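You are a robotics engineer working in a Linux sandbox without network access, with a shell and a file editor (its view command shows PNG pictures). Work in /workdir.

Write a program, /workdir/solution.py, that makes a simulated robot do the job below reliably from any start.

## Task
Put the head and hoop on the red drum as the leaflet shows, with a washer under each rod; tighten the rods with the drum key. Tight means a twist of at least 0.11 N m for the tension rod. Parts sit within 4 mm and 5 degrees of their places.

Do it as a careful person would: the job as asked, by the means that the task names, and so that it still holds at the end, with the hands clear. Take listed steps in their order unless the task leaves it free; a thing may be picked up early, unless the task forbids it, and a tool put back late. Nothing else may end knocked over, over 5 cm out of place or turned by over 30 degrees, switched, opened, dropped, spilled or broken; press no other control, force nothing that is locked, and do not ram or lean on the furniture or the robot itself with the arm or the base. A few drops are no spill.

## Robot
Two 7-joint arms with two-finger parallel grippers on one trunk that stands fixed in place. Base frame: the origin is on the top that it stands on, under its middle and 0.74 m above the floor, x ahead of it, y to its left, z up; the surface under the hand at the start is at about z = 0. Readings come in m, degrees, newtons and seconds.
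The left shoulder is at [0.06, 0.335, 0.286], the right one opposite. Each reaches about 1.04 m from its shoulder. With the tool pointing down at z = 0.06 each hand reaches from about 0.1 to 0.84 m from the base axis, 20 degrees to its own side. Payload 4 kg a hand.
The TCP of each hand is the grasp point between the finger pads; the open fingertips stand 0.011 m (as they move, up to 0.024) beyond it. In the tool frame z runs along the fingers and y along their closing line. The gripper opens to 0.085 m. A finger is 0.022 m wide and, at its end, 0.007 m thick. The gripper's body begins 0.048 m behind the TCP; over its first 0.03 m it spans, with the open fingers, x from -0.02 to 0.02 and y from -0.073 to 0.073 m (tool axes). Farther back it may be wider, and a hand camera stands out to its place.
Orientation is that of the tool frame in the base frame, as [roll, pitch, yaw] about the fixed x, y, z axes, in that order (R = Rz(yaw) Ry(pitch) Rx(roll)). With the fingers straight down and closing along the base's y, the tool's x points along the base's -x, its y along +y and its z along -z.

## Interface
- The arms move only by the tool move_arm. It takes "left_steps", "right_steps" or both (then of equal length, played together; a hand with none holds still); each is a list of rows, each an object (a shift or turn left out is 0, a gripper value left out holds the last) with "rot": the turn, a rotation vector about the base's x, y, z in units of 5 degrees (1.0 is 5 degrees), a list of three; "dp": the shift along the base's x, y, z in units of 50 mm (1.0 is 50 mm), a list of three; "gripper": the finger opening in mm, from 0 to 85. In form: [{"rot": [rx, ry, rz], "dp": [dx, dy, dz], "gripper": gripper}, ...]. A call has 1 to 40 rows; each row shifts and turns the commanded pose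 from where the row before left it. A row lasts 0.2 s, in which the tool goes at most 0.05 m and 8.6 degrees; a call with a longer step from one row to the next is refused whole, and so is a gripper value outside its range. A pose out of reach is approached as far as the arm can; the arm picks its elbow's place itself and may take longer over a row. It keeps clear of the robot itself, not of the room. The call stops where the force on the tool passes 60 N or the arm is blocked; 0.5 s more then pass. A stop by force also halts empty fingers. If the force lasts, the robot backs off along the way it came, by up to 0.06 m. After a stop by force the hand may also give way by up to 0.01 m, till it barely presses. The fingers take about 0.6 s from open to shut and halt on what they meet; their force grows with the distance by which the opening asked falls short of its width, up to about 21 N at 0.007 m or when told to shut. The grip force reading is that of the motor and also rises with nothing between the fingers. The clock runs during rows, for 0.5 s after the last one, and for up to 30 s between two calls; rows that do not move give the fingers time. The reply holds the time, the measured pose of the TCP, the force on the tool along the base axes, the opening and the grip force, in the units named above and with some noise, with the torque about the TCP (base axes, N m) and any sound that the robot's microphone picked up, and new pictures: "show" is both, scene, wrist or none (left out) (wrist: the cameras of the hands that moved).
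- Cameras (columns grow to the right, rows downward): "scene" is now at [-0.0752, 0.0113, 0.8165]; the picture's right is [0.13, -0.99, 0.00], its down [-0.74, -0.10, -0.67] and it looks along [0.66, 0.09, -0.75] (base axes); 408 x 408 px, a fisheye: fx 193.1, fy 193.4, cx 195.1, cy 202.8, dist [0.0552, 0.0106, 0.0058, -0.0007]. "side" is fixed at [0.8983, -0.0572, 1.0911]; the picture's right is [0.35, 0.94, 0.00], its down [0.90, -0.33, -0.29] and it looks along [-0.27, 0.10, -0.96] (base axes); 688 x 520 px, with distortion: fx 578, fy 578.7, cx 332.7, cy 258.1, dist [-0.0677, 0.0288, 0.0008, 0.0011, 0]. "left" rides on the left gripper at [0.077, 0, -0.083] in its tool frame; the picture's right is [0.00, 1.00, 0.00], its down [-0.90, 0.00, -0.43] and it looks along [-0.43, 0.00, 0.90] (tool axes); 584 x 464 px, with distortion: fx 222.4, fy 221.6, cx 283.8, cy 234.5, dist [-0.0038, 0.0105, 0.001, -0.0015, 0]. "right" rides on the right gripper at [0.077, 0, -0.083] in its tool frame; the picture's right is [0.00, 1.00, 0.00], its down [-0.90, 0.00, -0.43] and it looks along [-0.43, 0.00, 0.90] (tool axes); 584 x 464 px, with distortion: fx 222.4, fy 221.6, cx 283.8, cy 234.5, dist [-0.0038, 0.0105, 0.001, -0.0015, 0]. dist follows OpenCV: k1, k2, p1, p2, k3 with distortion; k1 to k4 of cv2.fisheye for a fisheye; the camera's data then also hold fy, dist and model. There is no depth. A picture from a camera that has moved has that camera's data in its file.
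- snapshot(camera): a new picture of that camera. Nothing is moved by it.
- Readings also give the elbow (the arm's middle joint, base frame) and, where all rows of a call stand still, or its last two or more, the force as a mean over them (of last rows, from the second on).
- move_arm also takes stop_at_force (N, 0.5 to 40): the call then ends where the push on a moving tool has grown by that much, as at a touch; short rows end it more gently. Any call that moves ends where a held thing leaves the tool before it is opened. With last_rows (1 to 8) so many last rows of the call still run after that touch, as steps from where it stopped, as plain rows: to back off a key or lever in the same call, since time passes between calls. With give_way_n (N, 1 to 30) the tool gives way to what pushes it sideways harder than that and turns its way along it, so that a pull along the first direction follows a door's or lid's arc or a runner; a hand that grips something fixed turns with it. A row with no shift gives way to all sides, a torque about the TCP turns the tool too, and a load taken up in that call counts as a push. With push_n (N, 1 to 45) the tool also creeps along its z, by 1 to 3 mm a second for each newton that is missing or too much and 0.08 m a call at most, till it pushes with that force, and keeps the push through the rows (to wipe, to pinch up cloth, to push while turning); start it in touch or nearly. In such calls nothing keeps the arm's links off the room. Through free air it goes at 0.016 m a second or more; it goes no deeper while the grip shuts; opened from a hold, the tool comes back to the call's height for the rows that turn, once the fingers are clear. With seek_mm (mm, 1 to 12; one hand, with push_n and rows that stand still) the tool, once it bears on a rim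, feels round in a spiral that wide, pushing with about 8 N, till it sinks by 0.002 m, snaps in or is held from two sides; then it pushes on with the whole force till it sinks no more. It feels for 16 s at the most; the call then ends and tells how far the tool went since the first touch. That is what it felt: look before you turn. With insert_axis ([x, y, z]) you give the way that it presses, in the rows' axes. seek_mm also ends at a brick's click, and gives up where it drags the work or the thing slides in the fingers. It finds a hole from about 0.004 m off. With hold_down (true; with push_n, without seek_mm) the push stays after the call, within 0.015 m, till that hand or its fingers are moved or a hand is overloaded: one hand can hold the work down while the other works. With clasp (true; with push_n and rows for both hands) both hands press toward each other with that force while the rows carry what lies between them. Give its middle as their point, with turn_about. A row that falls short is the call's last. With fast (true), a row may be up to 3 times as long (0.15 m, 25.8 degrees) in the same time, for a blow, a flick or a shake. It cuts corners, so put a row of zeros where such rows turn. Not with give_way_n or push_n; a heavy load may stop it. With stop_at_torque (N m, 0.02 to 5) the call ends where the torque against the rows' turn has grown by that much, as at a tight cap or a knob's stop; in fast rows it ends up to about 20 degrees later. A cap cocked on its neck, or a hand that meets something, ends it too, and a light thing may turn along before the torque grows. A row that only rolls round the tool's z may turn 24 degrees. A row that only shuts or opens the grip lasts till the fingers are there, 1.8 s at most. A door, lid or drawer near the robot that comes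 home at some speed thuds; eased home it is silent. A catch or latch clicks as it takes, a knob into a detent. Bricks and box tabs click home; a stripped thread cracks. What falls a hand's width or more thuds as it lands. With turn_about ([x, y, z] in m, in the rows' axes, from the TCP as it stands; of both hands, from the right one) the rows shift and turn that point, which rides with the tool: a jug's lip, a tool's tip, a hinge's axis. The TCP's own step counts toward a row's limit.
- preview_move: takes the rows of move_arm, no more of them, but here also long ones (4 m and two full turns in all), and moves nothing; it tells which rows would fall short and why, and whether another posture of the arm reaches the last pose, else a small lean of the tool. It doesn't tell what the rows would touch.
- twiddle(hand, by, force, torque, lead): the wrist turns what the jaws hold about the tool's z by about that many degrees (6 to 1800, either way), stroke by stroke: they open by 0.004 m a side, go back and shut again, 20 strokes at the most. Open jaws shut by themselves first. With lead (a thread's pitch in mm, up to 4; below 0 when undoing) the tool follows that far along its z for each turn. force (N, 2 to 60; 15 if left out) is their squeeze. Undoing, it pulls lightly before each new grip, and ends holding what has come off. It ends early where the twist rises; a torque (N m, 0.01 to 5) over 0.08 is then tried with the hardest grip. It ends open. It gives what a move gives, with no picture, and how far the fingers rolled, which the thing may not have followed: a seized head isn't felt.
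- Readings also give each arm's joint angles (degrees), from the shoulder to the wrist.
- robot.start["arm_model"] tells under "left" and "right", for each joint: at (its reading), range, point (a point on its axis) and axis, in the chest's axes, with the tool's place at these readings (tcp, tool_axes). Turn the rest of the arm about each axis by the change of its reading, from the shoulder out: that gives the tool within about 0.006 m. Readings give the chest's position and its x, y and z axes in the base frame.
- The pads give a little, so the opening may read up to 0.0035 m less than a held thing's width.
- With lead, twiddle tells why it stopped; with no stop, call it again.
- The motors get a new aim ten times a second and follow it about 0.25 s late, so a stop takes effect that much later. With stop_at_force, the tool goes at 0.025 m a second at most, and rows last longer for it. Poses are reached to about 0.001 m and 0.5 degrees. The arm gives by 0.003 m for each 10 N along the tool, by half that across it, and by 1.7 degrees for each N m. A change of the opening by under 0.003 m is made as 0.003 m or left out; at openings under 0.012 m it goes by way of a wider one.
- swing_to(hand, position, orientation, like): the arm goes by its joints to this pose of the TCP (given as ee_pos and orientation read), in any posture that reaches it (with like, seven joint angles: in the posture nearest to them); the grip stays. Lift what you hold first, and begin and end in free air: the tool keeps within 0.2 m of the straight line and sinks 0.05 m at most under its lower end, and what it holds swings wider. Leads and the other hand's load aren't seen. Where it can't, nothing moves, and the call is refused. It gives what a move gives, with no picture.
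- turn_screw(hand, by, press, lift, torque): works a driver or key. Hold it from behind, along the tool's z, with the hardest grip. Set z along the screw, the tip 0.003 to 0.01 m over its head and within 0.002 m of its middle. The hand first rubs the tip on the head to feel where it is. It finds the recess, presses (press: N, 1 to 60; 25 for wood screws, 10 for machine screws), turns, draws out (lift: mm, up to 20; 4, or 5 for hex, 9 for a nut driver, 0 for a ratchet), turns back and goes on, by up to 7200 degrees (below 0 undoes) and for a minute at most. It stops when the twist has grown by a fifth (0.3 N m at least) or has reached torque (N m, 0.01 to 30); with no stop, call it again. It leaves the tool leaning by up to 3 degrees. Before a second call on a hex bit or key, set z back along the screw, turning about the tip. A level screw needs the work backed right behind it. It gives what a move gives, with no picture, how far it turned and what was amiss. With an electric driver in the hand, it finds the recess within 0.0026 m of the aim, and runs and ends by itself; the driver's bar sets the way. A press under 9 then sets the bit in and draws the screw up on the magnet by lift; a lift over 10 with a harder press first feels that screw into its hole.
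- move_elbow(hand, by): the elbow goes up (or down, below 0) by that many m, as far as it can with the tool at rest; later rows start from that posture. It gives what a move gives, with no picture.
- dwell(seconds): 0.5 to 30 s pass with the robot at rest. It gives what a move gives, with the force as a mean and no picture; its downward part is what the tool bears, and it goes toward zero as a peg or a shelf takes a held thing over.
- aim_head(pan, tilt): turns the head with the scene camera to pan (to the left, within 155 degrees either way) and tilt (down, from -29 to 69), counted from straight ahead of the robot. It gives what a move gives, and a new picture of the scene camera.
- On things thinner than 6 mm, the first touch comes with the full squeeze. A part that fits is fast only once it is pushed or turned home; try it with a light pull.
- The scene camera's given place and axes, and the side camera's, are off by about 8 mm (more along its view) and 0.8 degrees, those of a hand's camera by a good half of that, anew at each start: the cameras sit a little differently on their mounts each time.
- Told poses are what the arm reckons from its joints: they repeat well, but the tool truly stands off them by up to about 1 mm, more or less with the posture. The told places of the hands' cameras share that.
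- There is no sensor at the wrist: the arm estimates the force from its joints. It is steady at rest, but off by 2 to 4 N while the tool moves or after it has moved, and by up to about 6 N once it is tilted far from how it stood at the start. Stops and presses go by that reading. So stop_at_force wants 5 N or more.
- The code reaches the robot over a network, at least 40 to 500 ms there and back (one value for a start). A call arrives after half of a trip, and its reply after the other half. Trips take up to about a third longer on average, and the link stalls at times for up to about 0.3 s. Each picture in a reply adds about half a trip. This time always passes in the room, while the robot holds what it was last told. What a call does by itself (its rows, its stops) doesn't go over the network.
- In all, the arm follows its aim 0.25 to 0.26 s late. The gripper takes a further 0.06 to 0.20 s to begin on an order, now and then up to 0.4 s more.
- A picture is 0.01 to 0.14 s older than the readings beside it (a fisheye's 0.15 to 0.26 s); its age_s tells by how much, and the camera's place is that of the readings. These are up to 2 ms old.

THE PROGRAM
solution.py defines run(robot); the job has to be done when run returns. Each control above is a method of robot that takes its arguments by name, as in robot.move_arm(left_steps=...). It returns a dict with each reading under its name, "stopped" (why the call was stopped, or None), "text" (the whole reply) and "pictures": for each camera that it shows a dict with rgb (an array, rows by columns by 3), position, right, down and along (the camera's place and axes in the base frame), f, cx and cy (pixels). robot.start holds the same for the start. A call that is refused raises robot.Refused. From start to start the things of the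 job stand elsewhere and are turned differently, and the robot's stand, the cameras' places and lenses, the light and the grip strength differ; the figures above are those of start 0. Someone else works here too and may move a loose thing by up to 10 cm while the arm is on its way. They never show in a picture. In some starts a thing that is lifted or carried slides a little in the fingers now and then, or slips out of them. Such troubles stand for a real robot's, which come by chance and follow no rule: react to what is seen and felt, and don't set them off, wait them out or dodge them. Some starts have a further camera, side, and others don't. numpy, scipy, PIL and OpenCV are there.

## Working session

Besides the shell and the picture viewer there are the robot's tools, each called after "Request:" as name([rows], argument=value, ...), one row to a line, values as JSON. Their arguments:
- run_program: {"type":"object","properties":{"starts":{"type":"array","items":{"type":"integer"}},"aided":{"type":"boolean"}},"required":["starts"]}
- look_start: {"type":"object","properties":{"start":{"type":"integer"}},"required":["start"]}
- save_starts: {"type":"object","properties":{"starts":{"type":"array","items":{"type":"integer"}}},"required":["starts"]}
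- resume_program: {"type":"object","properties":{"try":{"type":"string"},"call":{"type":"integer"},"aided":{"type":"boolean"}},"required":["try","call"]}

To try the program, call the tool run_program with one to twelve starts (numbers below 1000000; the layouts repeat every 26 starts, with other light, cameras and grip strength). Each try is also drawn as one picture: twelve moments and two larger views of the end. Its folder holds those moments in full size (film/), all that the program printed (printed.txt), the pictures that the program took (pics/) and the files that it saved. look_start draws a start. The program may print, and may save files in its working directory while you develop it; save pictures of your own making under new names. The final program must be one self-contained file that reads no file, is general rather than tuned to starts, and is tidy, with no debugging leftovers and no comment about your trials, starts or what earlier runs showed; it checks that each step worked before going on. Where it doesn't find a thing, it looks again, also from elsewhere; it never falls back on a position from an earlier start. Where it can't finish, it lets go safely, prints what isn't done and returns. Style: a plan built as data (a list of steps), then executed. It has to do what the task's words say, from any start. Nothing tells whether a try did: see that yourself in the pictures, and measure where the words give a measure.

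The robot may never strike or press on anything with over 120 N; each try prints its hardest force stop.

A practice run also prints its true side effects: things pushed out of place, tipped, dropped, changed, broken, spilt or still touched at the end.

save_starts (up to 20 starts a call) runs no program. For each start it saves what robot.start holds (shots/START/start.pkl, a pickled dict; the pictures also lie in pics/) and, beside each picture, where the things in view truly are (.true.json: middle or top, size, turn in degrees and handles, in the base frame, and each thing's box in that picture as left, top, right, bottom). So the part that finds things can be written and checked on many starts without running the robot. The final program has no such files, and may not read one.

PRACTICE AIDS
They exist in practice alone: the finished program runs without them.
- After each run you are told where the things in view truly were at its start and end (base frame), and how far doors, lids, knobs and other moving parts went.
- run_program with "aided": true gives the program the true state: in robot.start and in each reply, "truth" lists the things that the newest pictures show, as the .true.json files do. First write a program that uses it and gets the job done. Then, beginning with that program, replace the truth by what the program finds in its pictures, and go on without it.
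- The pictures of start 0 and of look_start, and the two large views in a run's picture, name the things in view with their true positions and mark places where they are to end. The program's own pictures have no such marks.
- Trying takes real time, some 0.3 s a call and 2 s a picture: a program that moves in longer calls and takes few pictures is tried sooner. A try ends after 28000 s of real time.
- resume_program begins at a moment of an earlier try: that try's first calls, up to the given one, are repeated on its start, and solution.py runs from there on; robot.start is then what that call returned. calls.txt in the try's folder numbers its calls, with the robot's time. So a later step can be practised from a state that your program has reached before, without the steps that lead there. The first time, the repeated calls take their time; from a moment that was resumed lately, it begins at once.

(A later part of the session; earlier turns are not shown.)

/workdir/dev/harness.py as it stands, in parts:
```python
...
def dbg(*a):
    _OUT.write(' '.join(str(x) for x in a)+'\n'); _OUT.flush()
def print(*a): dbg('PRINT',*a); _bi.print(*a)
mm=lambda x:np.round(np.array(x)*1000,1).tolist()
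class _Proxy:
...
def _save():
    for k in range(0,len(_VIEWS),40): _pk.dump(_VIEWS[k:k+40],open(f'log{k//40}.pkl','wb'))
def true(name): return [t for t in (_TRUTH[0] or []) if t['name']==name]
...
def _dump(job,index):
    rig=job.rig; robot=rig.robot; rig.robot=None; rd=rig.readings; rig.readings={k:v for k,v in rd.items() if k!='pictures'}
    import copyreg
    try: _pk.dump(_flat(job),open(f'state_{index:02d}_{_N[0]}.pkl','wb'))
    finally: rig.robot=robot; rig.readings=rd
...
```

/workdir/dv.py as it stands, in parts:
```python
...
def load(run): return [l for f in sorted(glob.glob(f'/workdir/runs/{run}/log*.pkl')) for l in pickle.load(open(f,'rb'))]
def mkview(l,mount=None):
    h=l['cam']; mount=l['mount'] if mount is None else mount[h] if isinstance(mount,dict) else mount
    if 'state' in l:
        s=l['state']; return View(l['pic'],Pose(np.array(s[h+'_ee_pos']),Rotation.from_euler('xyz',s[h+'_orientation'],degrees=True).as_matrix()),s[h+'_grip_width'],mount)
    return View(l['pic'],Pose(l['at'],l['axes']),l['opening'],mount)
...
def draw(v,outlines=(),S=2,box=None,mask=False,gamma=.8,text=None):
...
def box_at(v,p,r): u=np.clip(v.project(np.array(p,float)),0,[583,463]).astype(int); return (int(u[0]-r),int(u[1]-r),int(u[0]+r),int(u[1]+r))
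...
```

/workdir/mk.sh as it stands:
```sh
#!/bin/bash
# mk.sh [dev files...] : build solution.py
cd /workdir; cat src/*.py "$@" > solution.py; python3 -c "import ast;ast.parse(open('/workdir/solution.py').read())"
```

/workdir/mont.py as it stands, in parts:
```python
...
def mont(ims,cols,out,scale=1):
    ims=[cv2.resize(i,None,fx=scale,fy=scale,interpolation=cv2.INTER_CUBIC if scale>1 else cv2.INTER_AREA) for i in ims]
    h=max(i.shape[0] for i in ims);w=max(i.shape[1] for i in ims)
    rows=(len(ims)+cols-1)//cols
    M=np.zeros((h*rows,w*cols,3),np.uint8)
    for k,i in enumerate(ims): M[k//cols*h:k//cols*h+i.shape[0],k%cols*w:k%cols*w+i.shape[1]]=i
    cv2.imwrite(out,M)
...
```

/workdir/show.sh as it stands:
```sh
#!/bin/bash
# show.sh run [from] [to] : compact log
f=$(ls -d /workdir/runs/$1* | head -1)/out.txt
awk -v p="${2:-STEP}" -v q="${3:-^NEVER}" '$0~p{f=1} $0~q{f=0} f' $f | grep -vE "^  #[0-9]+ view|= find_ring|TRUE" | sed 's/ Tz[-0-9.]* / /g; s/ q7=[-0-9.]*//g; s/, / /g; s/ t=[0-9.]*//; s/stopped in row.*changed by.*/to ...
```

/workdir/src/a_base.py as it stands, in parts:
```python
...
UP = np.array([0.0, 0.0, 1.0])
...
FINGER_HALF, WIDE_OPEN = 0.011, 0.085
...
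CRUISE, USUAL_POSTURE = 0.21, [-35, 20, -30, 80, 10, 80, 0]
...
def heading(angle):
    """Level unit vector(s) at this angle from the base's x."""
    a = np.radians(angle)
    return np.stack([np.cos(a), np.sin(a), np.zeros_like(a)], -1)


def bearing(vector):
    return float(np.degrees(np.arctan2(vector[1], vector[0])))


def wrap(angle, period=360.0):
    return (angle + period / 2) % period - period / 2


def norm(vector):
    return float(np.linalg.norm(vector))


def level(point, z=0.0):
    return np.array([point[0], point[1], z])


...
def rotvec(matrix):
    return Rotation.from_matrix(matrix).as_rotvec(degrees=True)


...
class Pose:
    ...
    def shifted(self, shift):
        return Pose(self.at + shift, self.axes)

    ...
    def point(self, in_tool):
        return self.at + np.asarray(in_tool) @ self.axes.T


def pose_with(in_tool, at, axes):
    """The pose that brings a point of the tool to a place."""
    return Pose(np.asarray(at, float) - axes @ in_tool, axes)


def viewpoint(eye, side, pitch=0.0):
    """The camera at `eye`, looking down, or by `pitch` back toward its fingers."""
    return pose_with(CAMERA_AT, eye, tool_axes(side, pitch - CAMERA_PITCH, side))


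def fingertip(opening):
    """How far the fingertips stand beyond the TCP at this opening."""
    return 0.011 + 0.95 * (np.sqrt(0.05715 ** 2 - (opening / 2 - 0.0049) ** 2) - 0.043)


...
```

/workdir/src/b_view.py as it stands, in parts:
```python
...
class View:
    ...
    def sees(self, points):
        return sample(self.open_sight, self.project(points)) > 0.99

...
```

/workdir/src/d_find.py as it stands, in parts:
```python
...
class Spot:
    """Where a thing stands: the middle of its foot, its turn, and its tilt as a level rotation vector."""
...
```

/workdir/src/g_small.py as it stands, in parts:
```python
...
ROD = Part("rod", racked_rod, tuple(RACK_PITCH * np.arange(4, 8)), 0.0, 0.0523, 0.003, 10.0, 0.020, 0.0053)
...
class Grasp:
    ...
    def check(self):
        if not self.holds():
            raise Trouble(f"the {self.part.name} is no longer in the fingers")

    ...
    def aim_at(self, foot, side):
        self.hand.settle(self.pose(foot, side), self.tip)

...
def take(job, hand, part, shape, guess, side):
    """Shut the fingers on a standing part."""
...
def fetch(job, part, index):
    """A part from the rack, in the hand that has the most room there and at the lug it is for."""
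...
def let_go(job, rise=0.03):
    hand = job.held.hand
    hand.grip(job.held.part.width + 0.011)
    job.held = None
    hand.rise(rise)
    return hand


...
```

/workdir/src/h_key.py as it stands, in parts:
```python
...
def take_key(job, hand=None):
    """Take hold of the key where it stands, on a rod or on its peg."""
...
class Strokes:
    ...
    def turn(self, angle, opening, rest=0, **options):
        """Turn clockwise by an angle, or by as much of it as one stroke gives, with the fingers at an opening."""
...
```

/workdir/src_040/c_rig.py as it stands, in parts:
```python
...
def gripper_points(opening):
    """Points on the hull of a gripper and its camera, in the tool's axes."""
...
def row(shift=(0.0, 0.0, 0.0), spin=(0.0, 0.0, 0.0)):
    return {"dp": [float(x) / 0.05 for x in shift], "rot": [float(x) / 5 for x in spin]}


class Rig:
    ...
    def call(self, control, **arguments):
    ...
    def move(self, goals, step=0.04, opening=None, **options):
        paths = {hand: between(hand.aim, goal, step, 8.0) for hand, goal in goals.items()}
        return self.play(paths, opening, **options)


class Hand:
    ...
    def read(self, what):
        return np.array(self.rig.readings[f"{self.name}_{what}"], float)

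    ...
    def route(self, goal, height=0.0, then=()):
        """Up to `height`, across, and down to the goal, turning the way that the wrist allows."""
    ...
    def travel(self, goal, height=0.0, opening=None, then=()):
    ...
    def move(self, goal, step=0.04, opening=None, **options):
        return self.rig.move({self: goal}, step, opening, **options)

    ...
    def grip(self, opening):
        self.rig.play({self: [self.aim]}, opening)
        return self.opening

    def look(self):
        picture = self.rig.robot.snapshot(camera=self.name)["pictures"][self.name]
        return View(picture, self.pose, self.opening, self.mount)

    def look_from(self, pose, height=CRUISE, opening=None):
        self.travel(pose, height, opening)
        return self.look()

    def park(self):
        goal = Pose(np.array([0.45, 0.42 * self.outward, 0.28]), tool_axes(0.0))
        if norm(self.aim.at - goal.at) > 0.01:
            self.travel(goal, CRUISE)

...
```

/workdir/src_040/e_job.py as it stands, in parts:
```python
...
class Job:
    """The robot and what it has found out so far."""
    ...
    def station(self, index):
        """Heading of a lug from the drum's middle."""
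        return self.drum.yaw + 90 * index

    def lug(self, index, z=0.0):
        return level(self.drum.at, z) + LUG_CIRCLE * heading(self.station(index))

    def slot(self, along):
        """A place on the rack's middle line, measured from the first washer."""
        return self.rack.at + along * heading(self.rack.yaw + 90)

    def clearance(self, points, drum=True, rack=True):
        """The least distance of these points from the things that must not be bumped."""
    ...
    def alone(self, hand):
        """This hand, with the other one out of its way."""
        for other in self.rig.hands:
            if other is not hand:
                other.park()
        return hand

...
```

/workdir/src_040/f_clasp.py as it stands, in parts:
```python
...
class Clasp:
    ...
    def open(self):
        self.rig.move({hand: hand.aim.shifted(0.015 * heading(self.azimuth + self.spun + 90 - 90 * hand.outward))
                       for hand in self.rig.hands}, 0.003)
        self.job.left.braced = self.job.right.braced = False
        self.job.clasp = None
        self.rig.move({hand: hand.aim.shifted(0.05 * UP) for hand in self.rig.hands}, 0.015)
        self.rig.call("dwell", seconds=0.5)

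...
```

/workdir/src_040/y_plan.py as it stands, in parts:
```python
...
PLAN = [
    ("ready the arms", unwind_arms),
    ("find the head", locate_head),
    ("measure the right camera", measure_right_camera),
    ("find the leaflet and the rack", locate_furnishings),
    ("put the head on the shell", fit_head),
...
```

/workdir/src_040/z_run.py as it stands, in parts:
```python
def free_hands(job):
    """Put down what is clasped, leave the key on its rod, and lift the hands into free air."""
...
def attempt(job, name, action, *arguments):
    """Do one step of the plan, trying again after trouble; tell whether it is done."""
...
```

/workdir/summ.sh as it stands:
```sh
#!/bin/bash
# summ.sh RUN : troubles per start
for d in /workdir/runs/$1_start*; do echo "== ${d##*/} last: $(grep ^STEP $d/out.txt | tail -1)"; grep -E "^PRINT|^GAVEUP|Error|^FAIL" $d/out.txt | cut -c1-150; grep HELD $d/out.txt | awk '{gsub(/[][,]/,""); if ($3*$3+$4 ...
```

```bash
cd /workdir; ./summ.sh 041; W=190 ./show.sh 041_start18 "STEP 15 " "STEP 16 "; grep -E "^STEP|TWIST" runs/041_start18/out.txt | tr '\n' ';' | cut -c1-2500
```

```text
== 041_start18 last: STEP 24 move the hands clear real 2309 robot 1358.0
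STEP 15 run rod 1 down real 0 robot 556.8
  #282 19 l [695.9 146.3 102.4] [-180.0 0.2 0.1] F[-0.7 0.5 2.4] w23.9 
   = racked_key [694.2 145.5 30.0] d[-1.0 -1.0] match 0.60 view 0
  #284 4 l [694.0 145.9 89.4] [-180.0 0.2 0.1] F[-1.6 1.7 1.3] w23.9 
  #285 3 l [694.1 145.9 89.2] [-180.0 0.2 0.1] F[-1.4 0.0 1.0] w23.9 
  #286 4 l [694.0 145.8 81.5] [-179.9 0.2 0.1] F[-1.5 -0.3 0.4] w23.9 
  #287 1 l [694.2 145.8 81.9] [-179.9 0.2 0.1] F[-1.5 -0.2 0.7] w6.8 
  #289 5 l [693.9 145.6 104.1] [-180.0 0.2 0.1] F[-0.1 0.1 -0.4] w6.8 
  #290 12 l [558.9 -28.2 190.0] [-179.9 0.2 47.1] F[-1.1 0.3 -0.9] w6.8 
   = <lambda> [608.6 23.4 60.0] d[0.8 -0.7] match 0.40 view 2
  #292 2 l [607.9 23.4 187.9] [-179.9 0.4 47.3] F[-0.3 -0.8 1.4] w6.8 
  #293 3 l [608.7 22.3 178.7] [-179.9 0.2 47.3] F[-1.2 0.0 1.5] w6.8 
  #294 3 l [608.2 23.6 179.6] [-179.9 0.2 47.3] F[-1.9 -0.8 0.8] w6.8 
  #295 3 l [608.3 22.9 178.5] [-179.9 0.2 47.3] F[-1.3 -0.1 -1.9] w6.8 
  #296 10 l [608.7 23.0 169.9] [-179.9 0.2 47.3] F[-0.3 3.8 1.1] w6.8 >> touch
  #297 1 l [608.0 22.5 176.8] [-179.9 0.2 47.3] F[-1.4 -0.5 -0.5] w6.8 
  #298 3 l [609.8 23.8 179.8] [179.7 0.0 47.3] F[-1.9 1.2 0.1] w6.8 
  #299 3 l [608.8 24.1 178.3] [179.8 0.0 47.3] F[-1.0 0.8 0.2] w6.8 
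  #300 10 l [608.7 23.8 163.4] [179.7 0.2 47.3] F[-3.6 -1.2 3.7] w6.8 
  #301 1 l [608.8 24.3 160.8] [179.7 0.2 47.3] F[-1.3 -0.1 -0.3] w23.9 
  #302 1 l [609.0 24.3 163.7] [179.6 0.2 47.3] F[-1.0 0.2 1.8] w23.9 
  #303 1 l [608.6 23.3 163.7] [-179.6 0.0 47.3] F[-0.2 -0.2 1.0] w23.9 
  #304 1 l [608.4 23.2 164.0] [-179.6 0.0 47.2] F[-1.4 -0.8 0.9] w6.8 
  #305 1 l [608.4 23.2 163.9] [-179.6 0.0 47.2] F[-1.4 -0.8 0.8] w12.9 
  #306 9 l [608.9 23.8 163.7] [-179.7 -0.2 -133.0] F[-2.5 0.8 1.7] w12.9 
  #307 10 l [608.4 22.8 163.8] [-179.8 -0.3 47.5] F[-1.0 -0.9 1.0] w56.2 
  #308 10 l [608.1 23.8 162.2] [-179.7 -0.2 -133.1] F[-0.1 1.4 0.5] w13.3 
  #309 10 l [608.3 23.4 162.8] [-179.9 -0.1 47.2] F[-0.6 0.8 -0.2] w56.2 
  #310 10 l [609.1 24.4 162.3] [-179.7 -0.1 -133.0] F[0.1 0.2 0.8] w13.3 
  #311 10 l [608.3 22.7 162.4] [-179.8 -0.3 47.1] F[-0.8 0.6 2.0] w56.2 
  #312 10 l [609.1 24.0 162.3] [-179.9 0.0 -133.1] F[-3.4 1.5 0.1] w13.7 
  #313 10 l [608.1 23.4 161.7] [-179.8 -0.2 47.2] F[-1.7 0.6 1.4] w55.5 
  #314 10 l [608.6 23.6 161.8] [-180.0 -0.2 -132.9] F[-0.1 -1.4 0.3] w12.9 
  #315 10 l [608.9 22.7 160.5] [-179.7 -0.4 47.2] F[0.4 1.1 1.4] w56.2 
  #316 10 l [609.3 23.7 160.7] [-179.5 -0.1 -133.2] F[-1.1 -0.4 0.1] w12.5 
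  #317 10 l [608.7 23.4 160.5] [-180.0 -0.2 47.3] F[0.3 0.0 0.4] w56.2 
  #318 10 l [608.7 23.7 160.2] [-179.6 0.0 -132.8] F[-1.0 1.4 0.9] w13.3 
  #319 10 l [608.3 23.1 159.4] [-179.9 -0.2 47.2] F[0.2 0.5 0.5] w56.2 
  #320 10 l [609.1 24.2 159.4] [-179.7 -0.3 -133.1] F[-0.2 2.3 1.1] w13.3 
  #321 10 l [608.8 23.1 159.3] [-179.9 -0.1 47.2] F[-1.0 -0.5 -0.4] w56.2 
  #322 10 l [608.6 23.4 159.1] [-179.6 -0.1 -133.1] F[-1.6 -0.5 0.1] w12.9 
  #323 10 l [608.9 22.8 159.1] [-179.9 -0.2 47.3] F[-0.4 0.0 1.3] w56.2 
  #324 10 l [608.8 24.8 158.9] [-179.6 0.0 -133.1] F[-1.0 -0.1 1.4] w13.3 
  #325 10 l [608.1 22.9 158.6] [-179.8 -0.3 47.6] F[-1.0 1.6 0.9] w55.9 
  #326 10 l [608.3 23.8 157.8] [-179.6 0.0 -132.9] F[-1.8 1.6 -0.3] w12.9 
  #327 10 l [608.0 23.2 158.0] [-179.7 -0.4 47.2] F[-1.5 0.3 0.6] w55.9 
  #328 9 l [608.3 23.4 158.2] [-179.5 -0.1 -99.9] F[-0.4 0.7 1.7] w12.9 
  #329 1 l [608.4 23.4 157.6] [-179.6 -0.1 -99.7] F[0.3 0.2 1.3] w6.8 
STEP 15 run rod 1 down real 0 robot 556.8;STEP 16 run rod 2 down real 276 robot 687.5;STEP 17 run rod 3 down real 622 robot 814.9;STEP 18 run rod 4 down real 991 robot 939.8;STEP 19 tighten rod 4 real 1381 robot 1079.9;TWIST 2138 0.00 w6.8;TWIST 2146 0.00 w6.8;TWIST 2154 0.03 w6.8;TWIST 2162 0.01 w6.8;TWIST 2170 0.02 w6.8;TWIST 2178 0.03 w6.8;TWIST 2186 0.05 w6.8;TWIST 2194 0.10 w6.8;TWIST 2202 0.10 w7.2;TWIST 2210 0.16 w7.2;TWIST 2217 0.21 w7.2;TWIST 2224 0.29 w7.2;STEP 20 tighten rod 2 real 1574 robot 1124.3;TWIST 2138 0.08 w6.8;TWIST 2146 0.06 w6.8;TWIST 2153 0.07 w6.8;TWIST 2162 0.04 w6.8;TWIST 2170 0.04 w6.8;TWIST 2178 0.06 w6.8;TWIST 2186 0.10 w7.2;TWIST 2193 0.12 w7.2;TWIST 2201 0.15 w7.2;TWIST 2209 0.20 w7.2;TWIST 2216 0.24 w7.2;STEP 21 tighten rod 1 real 1800 robot 1190.0;TWIST 2139 -0.02 w6.8;TWIST 2146 0.00 w6.8;TWIST 2154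 0.03 w6.8;TWIST 2161 -0.01 w6.8;TWIST 2169 0.00 w6.8;TWIST 2177 0.00 w6.8;TWIST 2185 0.01 w6.8;TWIST 2193 0.05 w6.8;TWIST 2201 0.09 w7.2;TWIST 2209 0.11 w7.2;TWIST 2217 0.20 w7.2;TWIST 2224 0.24 w7.2;STEP 22 tighten rod 3 real 2024 robot 1257.3;TWIST 2138 0.00 w6.8;TWIST 2147 0.01 w6.8;TWIST 2154 0.00 w6.8;TWIST 2162 0.01 w6.8;TWIST 2170 0.01 w6.8;TWIST 2178 0.01 w6.8;TWIST 2186 0.05 w6.8;TWIST 2194 0.05 w7.2;TWIST 2202 0.10 w7.2;TWIST 2210 0.14 w7.2;TWIST 2218 0.23 w7.2;TWIST 2225 0.29 w7.2;STEP 23 put the key back real 2249 robot 1322.3;STEP 24 move the hands clear real 2309 robot 1358.0;
```

View /workdir/runs/041_start18/film.png

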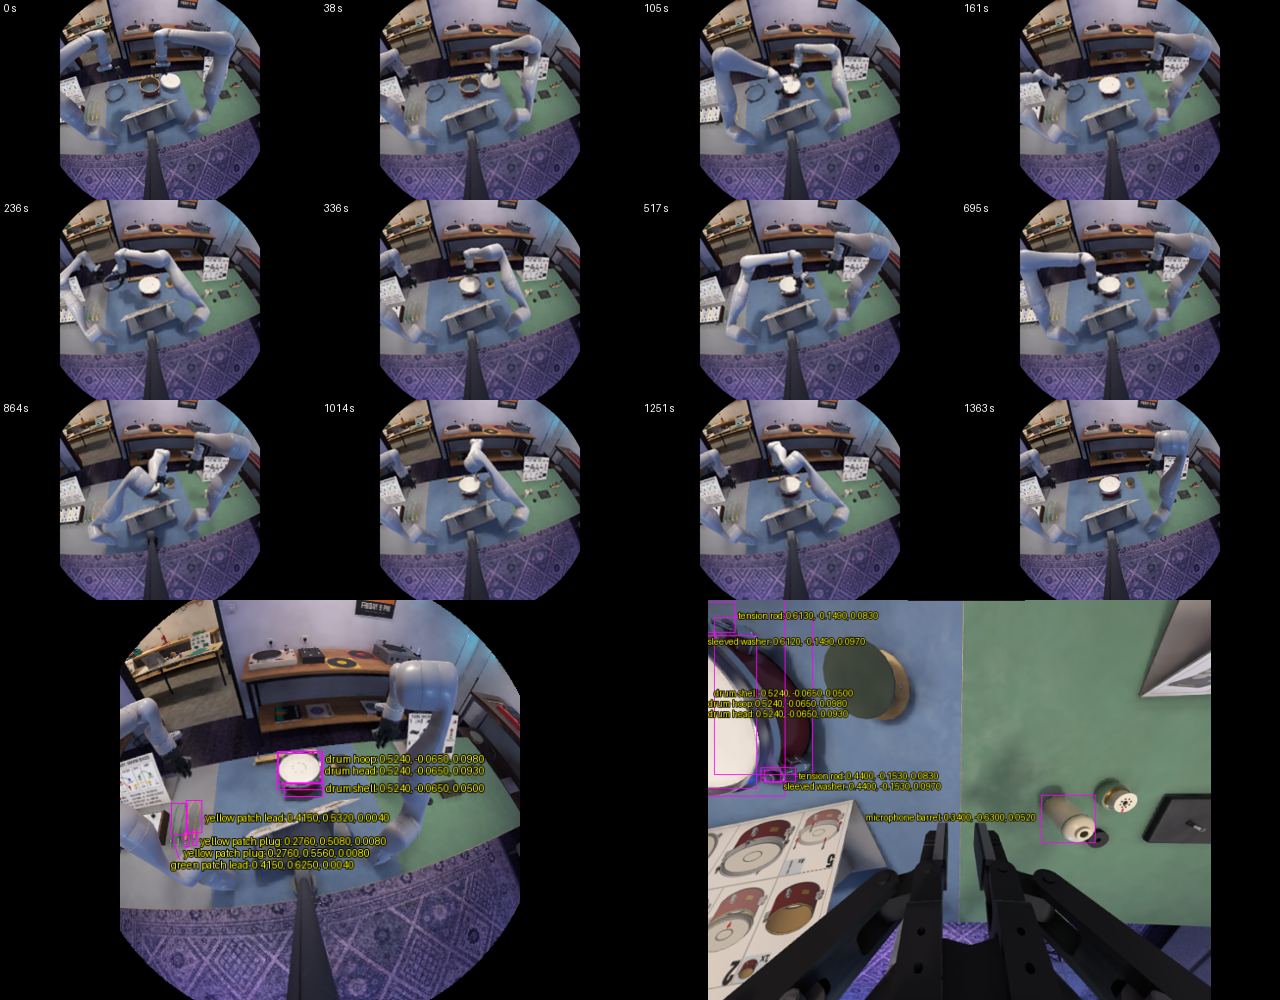

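```bash
cd /workdir && cat > t30.py <<'EOF'
from dv import *
ims=[]
for r in ('040_start9','040_start18','040_start20','040_start11'):
    L=load(r)
    seen=[]
    for i,l in enumerate(L):
        for t in (l['truth'] or []):
            if t['name']=='drum key' and t.get('tilt',0)>30:
                v=mkview(l)
                if v.sees(np.array([t['centre']]))[0]: seen.append((norm(v.eye-t['centre']),i,t))
    seen.sort(key=lambda s:s[0])
    print(r,len(L),[(round(d,2),i) for d,i,t in seen][:8], seen[0][2] if seen else None)
    for d,i,t in seen[:3]:
        v=mkview(L[i]); ims.append(draw(v,[],4,box_at(v,t['centre'],45),text=f'{r} {i} {d:.2f}'))
cv2.imwrite('v/a.png',mont(ims,4))
EOF
python3 t30.py; cat mont.py; python3 -c "
import json
for t in json.load(open('/workdir/shots/0/pics/000_scene.true.json')): 
    print(t) if isinstance(t,dict) and t['name'] in ('drum key','tension rod') else None
" 2>&1 | head -8
```

```text
040_start9 101 [(0.24, 99), (0.26, 92), (0.27, 88), (0.27, 97), (0.29, 98), (0.29, 93), (0.4, 87), (0.41, 95)] {'name': 'drum key', 'centre': [0.413, 0.154, 0.007], 'size': [0.046, 0.012, 0.04], 'yaw': 167.0, 'tilt': 99, 'foot_top_z': [-0.002, 0.016]}
040_start18 97 [(0.47, 83), (0.48, 88), (0.48, 93), (0.49, 87), (0.49, 92), (0.49, 82), (0.51, 91), (0.51, 81)] {'name': 'drum key', 'centre': [0.362, 0.25, 0.007], 'size': [0.046, 0.012, 0.04], 'yaw': 112.0, 'tilt': 99, 'foot_top_z': [-0.002, 0.016]}
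040_start20 85 [(0.24, 77), (0.24, 73), (0.24, 81), (0.34, 71), (0.34, 75), (0.34, 79)] {'name': 'drum key', 'centre': [0.522, -0.001, 0.118], 'size': [0.046, 0.012, 0.04], 'yaw': 3.0, 'tilt': 53, 'foot_top_z': [0.087, 0.148]}
040_start11 93 [(0.27, 91), (0.29, 90), (0.29, 86), (0.29, 82), (0.39, 80), (0.39, 84), (0.39, 88)] {'name': 'drum key', 'centre': [0.368, 0.115, 0.007], 'size': [0.046, 0.012, 0.04], 'yaw': -25.0, 'tilt': 99, 'foot_top_z': [-0.002, 0.016]}
import cv2,sys,numpy as np
def mont(ims,cols,out,scale=1):
    ims=[cv2.resize(i,None,fx=scale,fy=scale,interpolation=cv2.INTER_CUBIC if scale>1 else cv2.INTER_AREA) for i in ims]
    h=max(i.shape[0] for i in ims);w=max(i.shape[1] for i in ims)
    rows=(len(ims)+cols-1)//cols
    M=np.zeros((h*rows,w*cols,3),np.uint8)
    for k,i in enumerate(ims): M[k//cols*h:k//cols*h+i.shape[0],k%cols*w:k%cols*w+i.shape[1]]=i
    cv2.imwrite(out,M)
if __name__=='__main__':
    mont([cv2.imread(f) for f in sys.argv[4:]],int(sys.argv[2]),sys.argv[1],float(sys.argv[3]))Traceback (most recent call last):
  File "/workdir/t30.py", line 15, in <module>
    cv2.imwrite('v/a.png',mont(ims,4))
                          ~~~~^^^^^^^
TypeError: mont() missing 1 required positional argument: 'out'
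```

View /workdir/v/a.png

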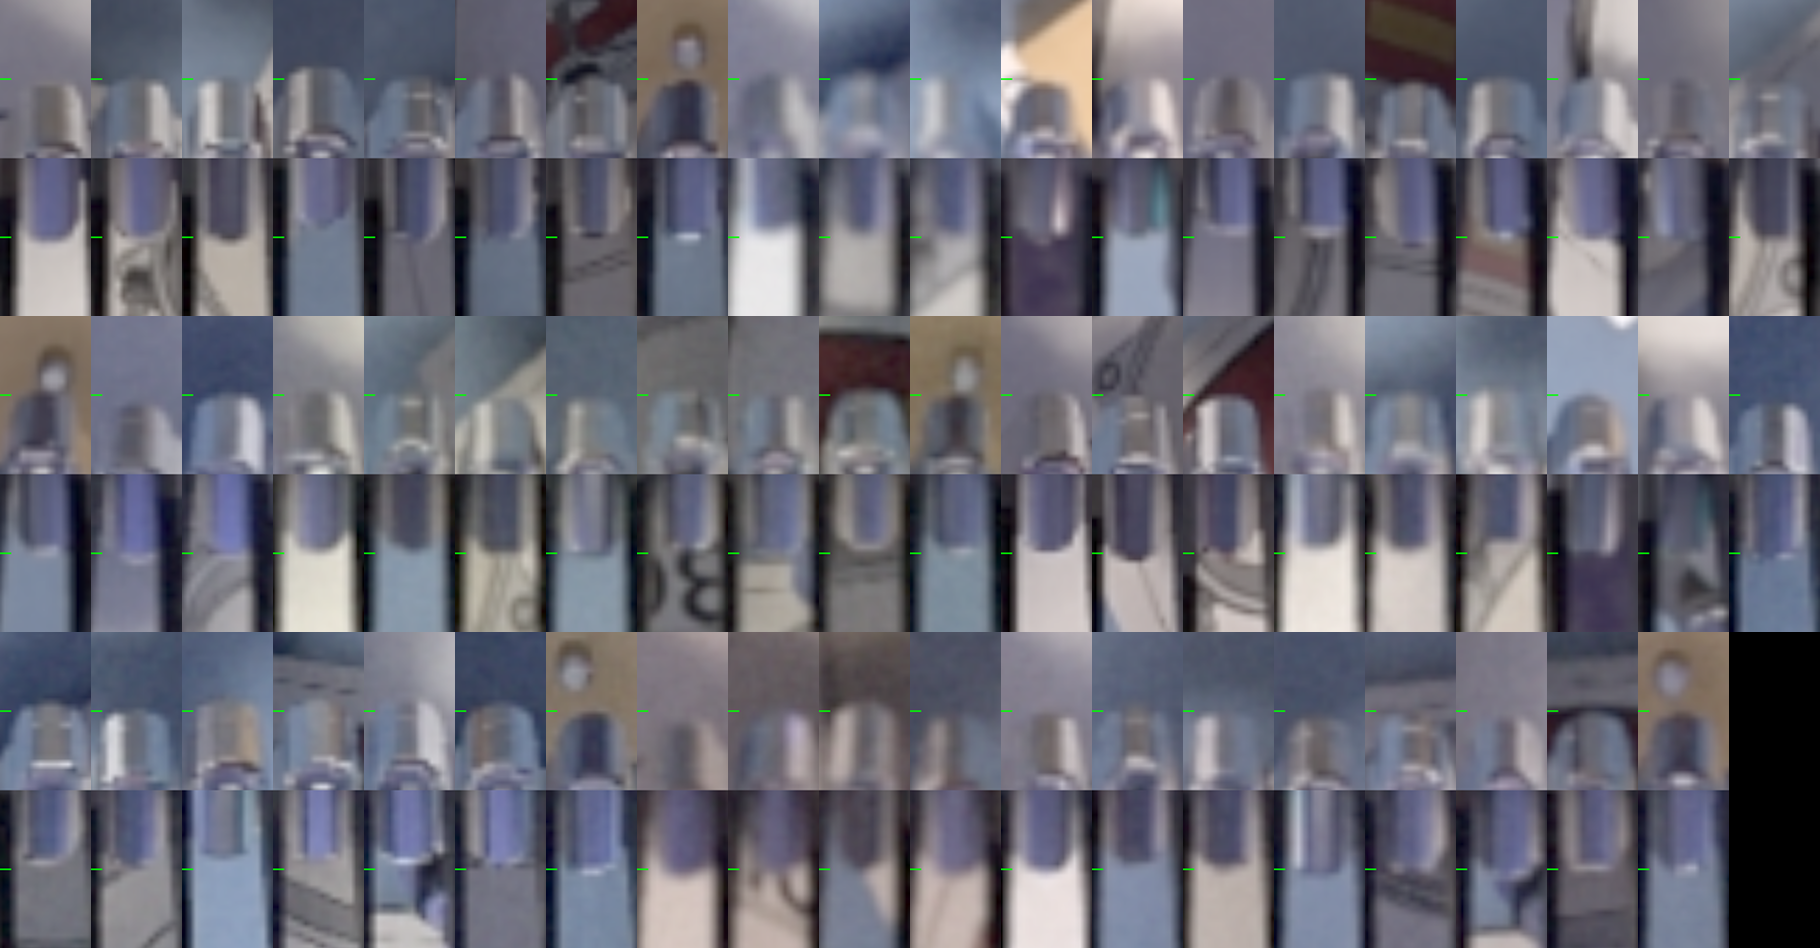

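```bash
cd /workdir && sed -i "s|cv2.imwrite('v/a.png',mont(ims,4))|mont(ims,4,'v/a.png')|" t30.py && python3 t30.py >/dev/null; cat v/../shots/0/pics/000_scene.true.json | head -c 1500
```

```text
{"time_s": 0.0, "things": [{"name": "drum shell", "centre": [0.511, -0.05, 0.05], "size": [0.198, 0.198, 0.1], "yaw": 80.0, "tilt": 0, "foot_top_z": [0.0, 0.1], "box": [199, 197, 244, 241]}, {"name": "drum head", "centre": [0.56, -0.295, 0.069], "size": [0.216, 0.216, 0.018], "yaw": 90.0, "tilt": 0, "foot_top_z": [0.06, 0.078], "box": [248, 197, 289, 232]}, {"name": "drum hoop", "centre": [0.556, 0.313, 0.015], "size": [0.224, 0.224, 0.03], "yaw": -84.0, "tilt": 0, "foot_top_z": [0.0, 0.03], "box": [135, 192, 176, 227]}, {"name": "sleeved washer", "centre": [0.694, -0.17, 0.033], "size": [0.014, 0.014, 0.011], "yaw": 90.0, "tilt": 0, "foot_top_z": [0.027, 0.038]}, {"name": "sleeved washer", "centre": [0.694, -0.132, 0.033], "size": [0.014, 0.014, 0.011], "yaw": 90.0, "tilt": 0, "foot_top_z": [0.027, 0.038]}, {"name": "sleeved washer", "centre": [0.694, -0.094, 0.033], "size": [0.014, 0.014, 0.011], "yaw": 90.0, "tilt": 0, "foot_top_z": [0.027, 0.038]}, {"name": "sleeved washer", "centre": [0.694, -0.056, 0.033], "size": [0.014, 0.014, 0.011], "yaw": 90.0, "tilt": 0, "foot_top_z": [0.027, 0.038]}, {"name": "tension rod", "centre": [0.694, -0.018, 0.03], "size": [0.011, 0.011, 0.06], "yaw": 90.0, "tilt": 0, "foot_top_z": [0.0, 0.06]}, {"name": "tension rod", "centre": [0.694, 0.02, 0.03], "size": [0.011, 0.011, 0.06], "yaw": 90.0, "tilt": 0, "foot_top_z": [0.0, 0.06]}, {"name": "tension rod", "centre": [0.694, 0.058, 0.03], "size": [0.011, 0.011, 0.06], "yaw": 90.0, "tilt": 0, 
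```

View /workdir/v/a.png

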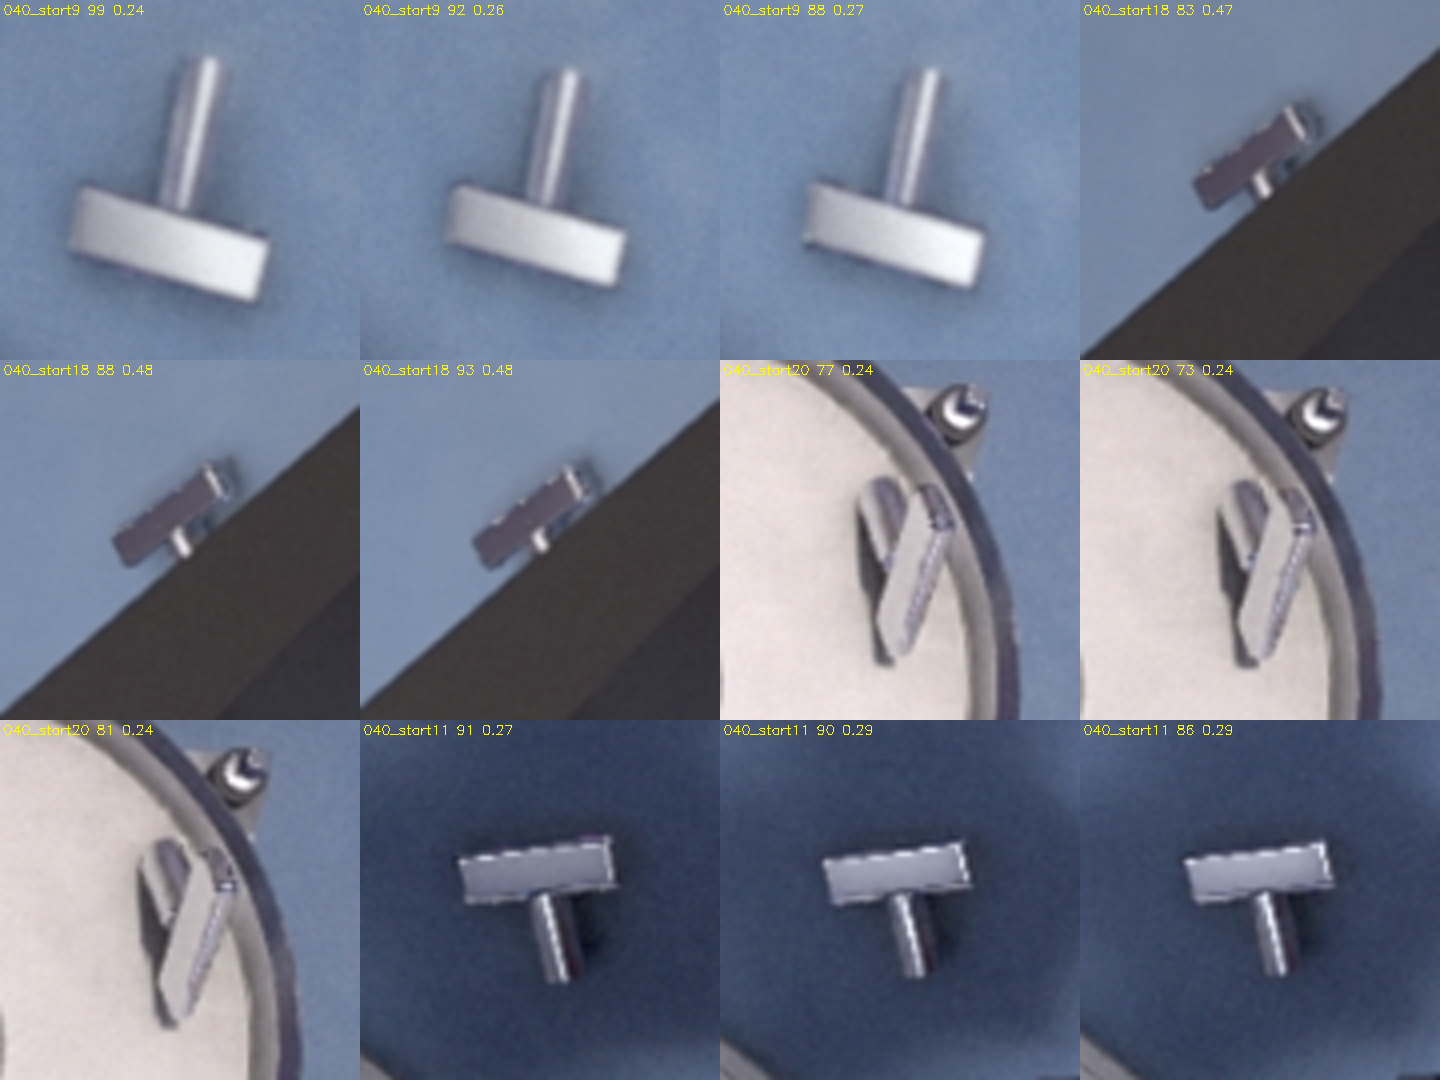

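```bash
cd /workdir && cat > dev/s13.py <<'EOF'
MEETING = np.array([0.50, 0.0, 0.24])
CROSS_GRIP = np.array([[0.0, -1.0, 0.0], [0.0, 0.0, -1.0], [1.0, 0.0, 0.0]])
def _T(hand,names=('tension rod','drum key')):
    return [t for t in (_ROBOT[0].snapshot(camera=hand.name).get('truth') or []) if t['name'] in names]
def _s(T): return [(t['name'][-3:],t['centre'],t['yaw'],t['tilt']) for t in T]
def _handover_test(job,B,part,flip):
    A=job.left if B is job.right else job.right
    toward=-80*A.outward; yaw=toward+90; side=wrap(yaw,180)
    B.travel(job.held.pose(MEETING,side),0.3); job.held.aim_at(MEETING,side)
    along,deep,wide={'rod':(0.028,0.0025,0.0046),'key':(0.008,0.005,0.011)}[part.name]
    axes=turn(yaw*UP)@CROSS_GRIP@turn(flip*UP)
    pose=pose_with((fingertip(wide)-deep)*UP,MEETING+along*UP,axes)
    dbg('HANDOVER',part.name,'A',A.name,'flip',flip,'goal',mm(pose.at))
    A.travel(pose.shifted(-0.06*axes[:,2]),0.3,0.026)
    dbg('JOINTS',A.read('joint angles').tolist(),A.read('elbow').tolist())
    dbg('  st',A.move(pose,0.01)); dbg('  err',mm(A.pose.at-pose.at),np.round(rotvec(A.pose.axes@pose.axes.T),1).tolist())
    A.grip(0.0); dbg('  A width',A.opening); B.look(); A.look()
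    let_go(job,0.05); dbg('  in A',_s([t for t in _T(B) if t['centre'][2]>.2]))
    shape={'rod':rod_shape,'key':key_shape}[part.name]
    g=take(job,B,part,shape,Spot(MEETING+0.001*UP,side),side)
    A.grip(0.03); A.move(A.aim.shifted(-0.06*axes[:,2]),0.015)
    dbg('  in B',B.opening,mm(g.foot),_s([t for t in _T(B) if t['centre'][2]>.2])); B.look()
    A.park(); dbg('JOINTS',A.read('joint angles').tolist()); g.check()
def _drop(job,goal,n):
    hand=job.held.hand; way=hand.route(goal,CRUISE); n=min(n if n>=0 else len(way)+n,len(way)-1); way=way[:n+4]+[way[:n+4][-1]]*2
    poses=[hand.aim]+way
    rows=[row(b.at-a.at,rotvec(b.axes@a.axes.T)) for a,b in zip(poses,poses[1:])]
    rows[max(n-1,0)]['gripper']=job.held.part.width*1000+9
    hand.aim=way[-1]; job.rig.call('move_arm',**{hand.name+'_steps':rows}); dbg('DROP',job.held.part.name,n,'near',mm(way[min(n,len(way)-1)].at)); job.held=None
    hand.travel(hand.aim.shifted(max(CRUISE-hand.aim.at[2],0)*UP))
def run(robot):
    _MOST[0]=500; _LONGEST[0]=2400
    robot=_ROBOT[0]=_Proxy(robot); job=Job(robot)
    try:
        for i,(name,f,*a) in enumerate(PLAN[:7]):
            _TAG[0]=f.__name__; dbg('STEP',i,name,f'real {_time.time()-_T0:.0f} robot {job.rig.readings["time"]}')
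            if not attempt(job,name,f,*a): dbg('GAVEUP',name); _save(); return
        _dump(job,6)
        rng=np.random.default_rng(int(job.drum.yaw*100)%1000); odd=int(rng.integers(2))
        dbg('STEP 7 drops')
        for k in ('key',3,2,1,0):
            try:
                _TAG[0]='drop'
                if k=='key': take_key(job)
                else: fetch(job,ROD,k)
                hand=job.held.hand
                if k==('key',0)[odd]:
                    _TAG[0]='handover'; _handover_test(job,hand,job.held.part,180*int(rng.integers(2)))
                    hand.travel(job.held.pose(level(job.drum.at,0.135)+0.05*heading(rng.uniform(0,360)),0.0)); n=int(rng.integers(1,4))
                    goal=job.held.pose(job.lug(int(rng.integers(4)),0.14),rng.uniform(-60,60))
                elif k=='key':
                    j=int(rng.integers(4)); hand.travel(job.held.pose(job.lug(j,0.13),0.0),CRUISE); n=int(rng.integers(1,5))
                    goal=job.held.pose(job.lug((j+1)%4,0.14),rng.uniform(-60,60))
                else:
                    n=int(rng.integers(0,9)); goal=job.held.pose(job.lug(k,0.13),job.station(k))
                _drop(job,goal,n)
            except Trouble as e:
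                dbg('PRINT',k,e); job.held=None
                for h in job.rig.hands: h.aim=h.pose; h.grip(0.03)
                free_hands(job)
        _dump(job,7); dbg('STEP 8 search',f'real {_time.time()-_T0:.0f}')
        _TAG[0]='search'; found=[]
        eyes=[level(job.drum.at,0.30)+0.16*heading(a) for a in (120,60,0,-60,-120)]+[level(job.drum.at,0.33),level(job.slot(0.23),0.26)+0.02*heading(0)]
        for hand in job.rig.hands:
            for eye in eyes:
                if (eye[1]>0)==(hand is job.left):
                    job.alone(hand).look_from(viewpoint(eye,bearing(eye-hand.shoulder)),CRUISE,WIDE_OPEN)
                    for t in _T(hand):
                        if all(norm(np.array(t['centre'])-u['centre'])>.004 for u in found): found.append(t)
                    _VIEWS[-1]['truth']=_TRUTH[0]
        dbg('LYING',_s(found)); dbg('RACK',mm(job.rack.at),'DRUM',mm(job.drum.at),job.drum.yaw)
        _TAG[0]='close'
        for t in sorted(found,key=lambda t:t['centre'][1]):
            c=np.array(t['centre'])
            if t['tilt']<10 or c[2]<-0.02: continue
            hand=job.alone(job.left if c[1]>0 else job.right); away=bearing(c-hand.shoulder)
            for a in (50,-50):
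                up=max(c[2]+0.19,0.26 if norm(level(c-job.drum.at))<0.2 else 0.21)
                pose=viewpoint(level(c,up)+0.04*heading(away+a*1.5),away+a)
                if job.clearance(pose.point(gripper_points(WIDE_OPEN)))<0.01: pose=pose.shifted(0.05*UP)
                hand.look_from(pose,0.2,WIDE_OPEN); _VIEWS[-1]['target']=t
        dbg('STEP 9 end',f'real {_time.time()-_T0:.0f}')
    except Exception: dbg('FAIL',_tb.format_exc())
    _save()
EOF
./mk.sh dev/harness.py dev/s10.py dev/s13.py
```

```text
(no output)
```

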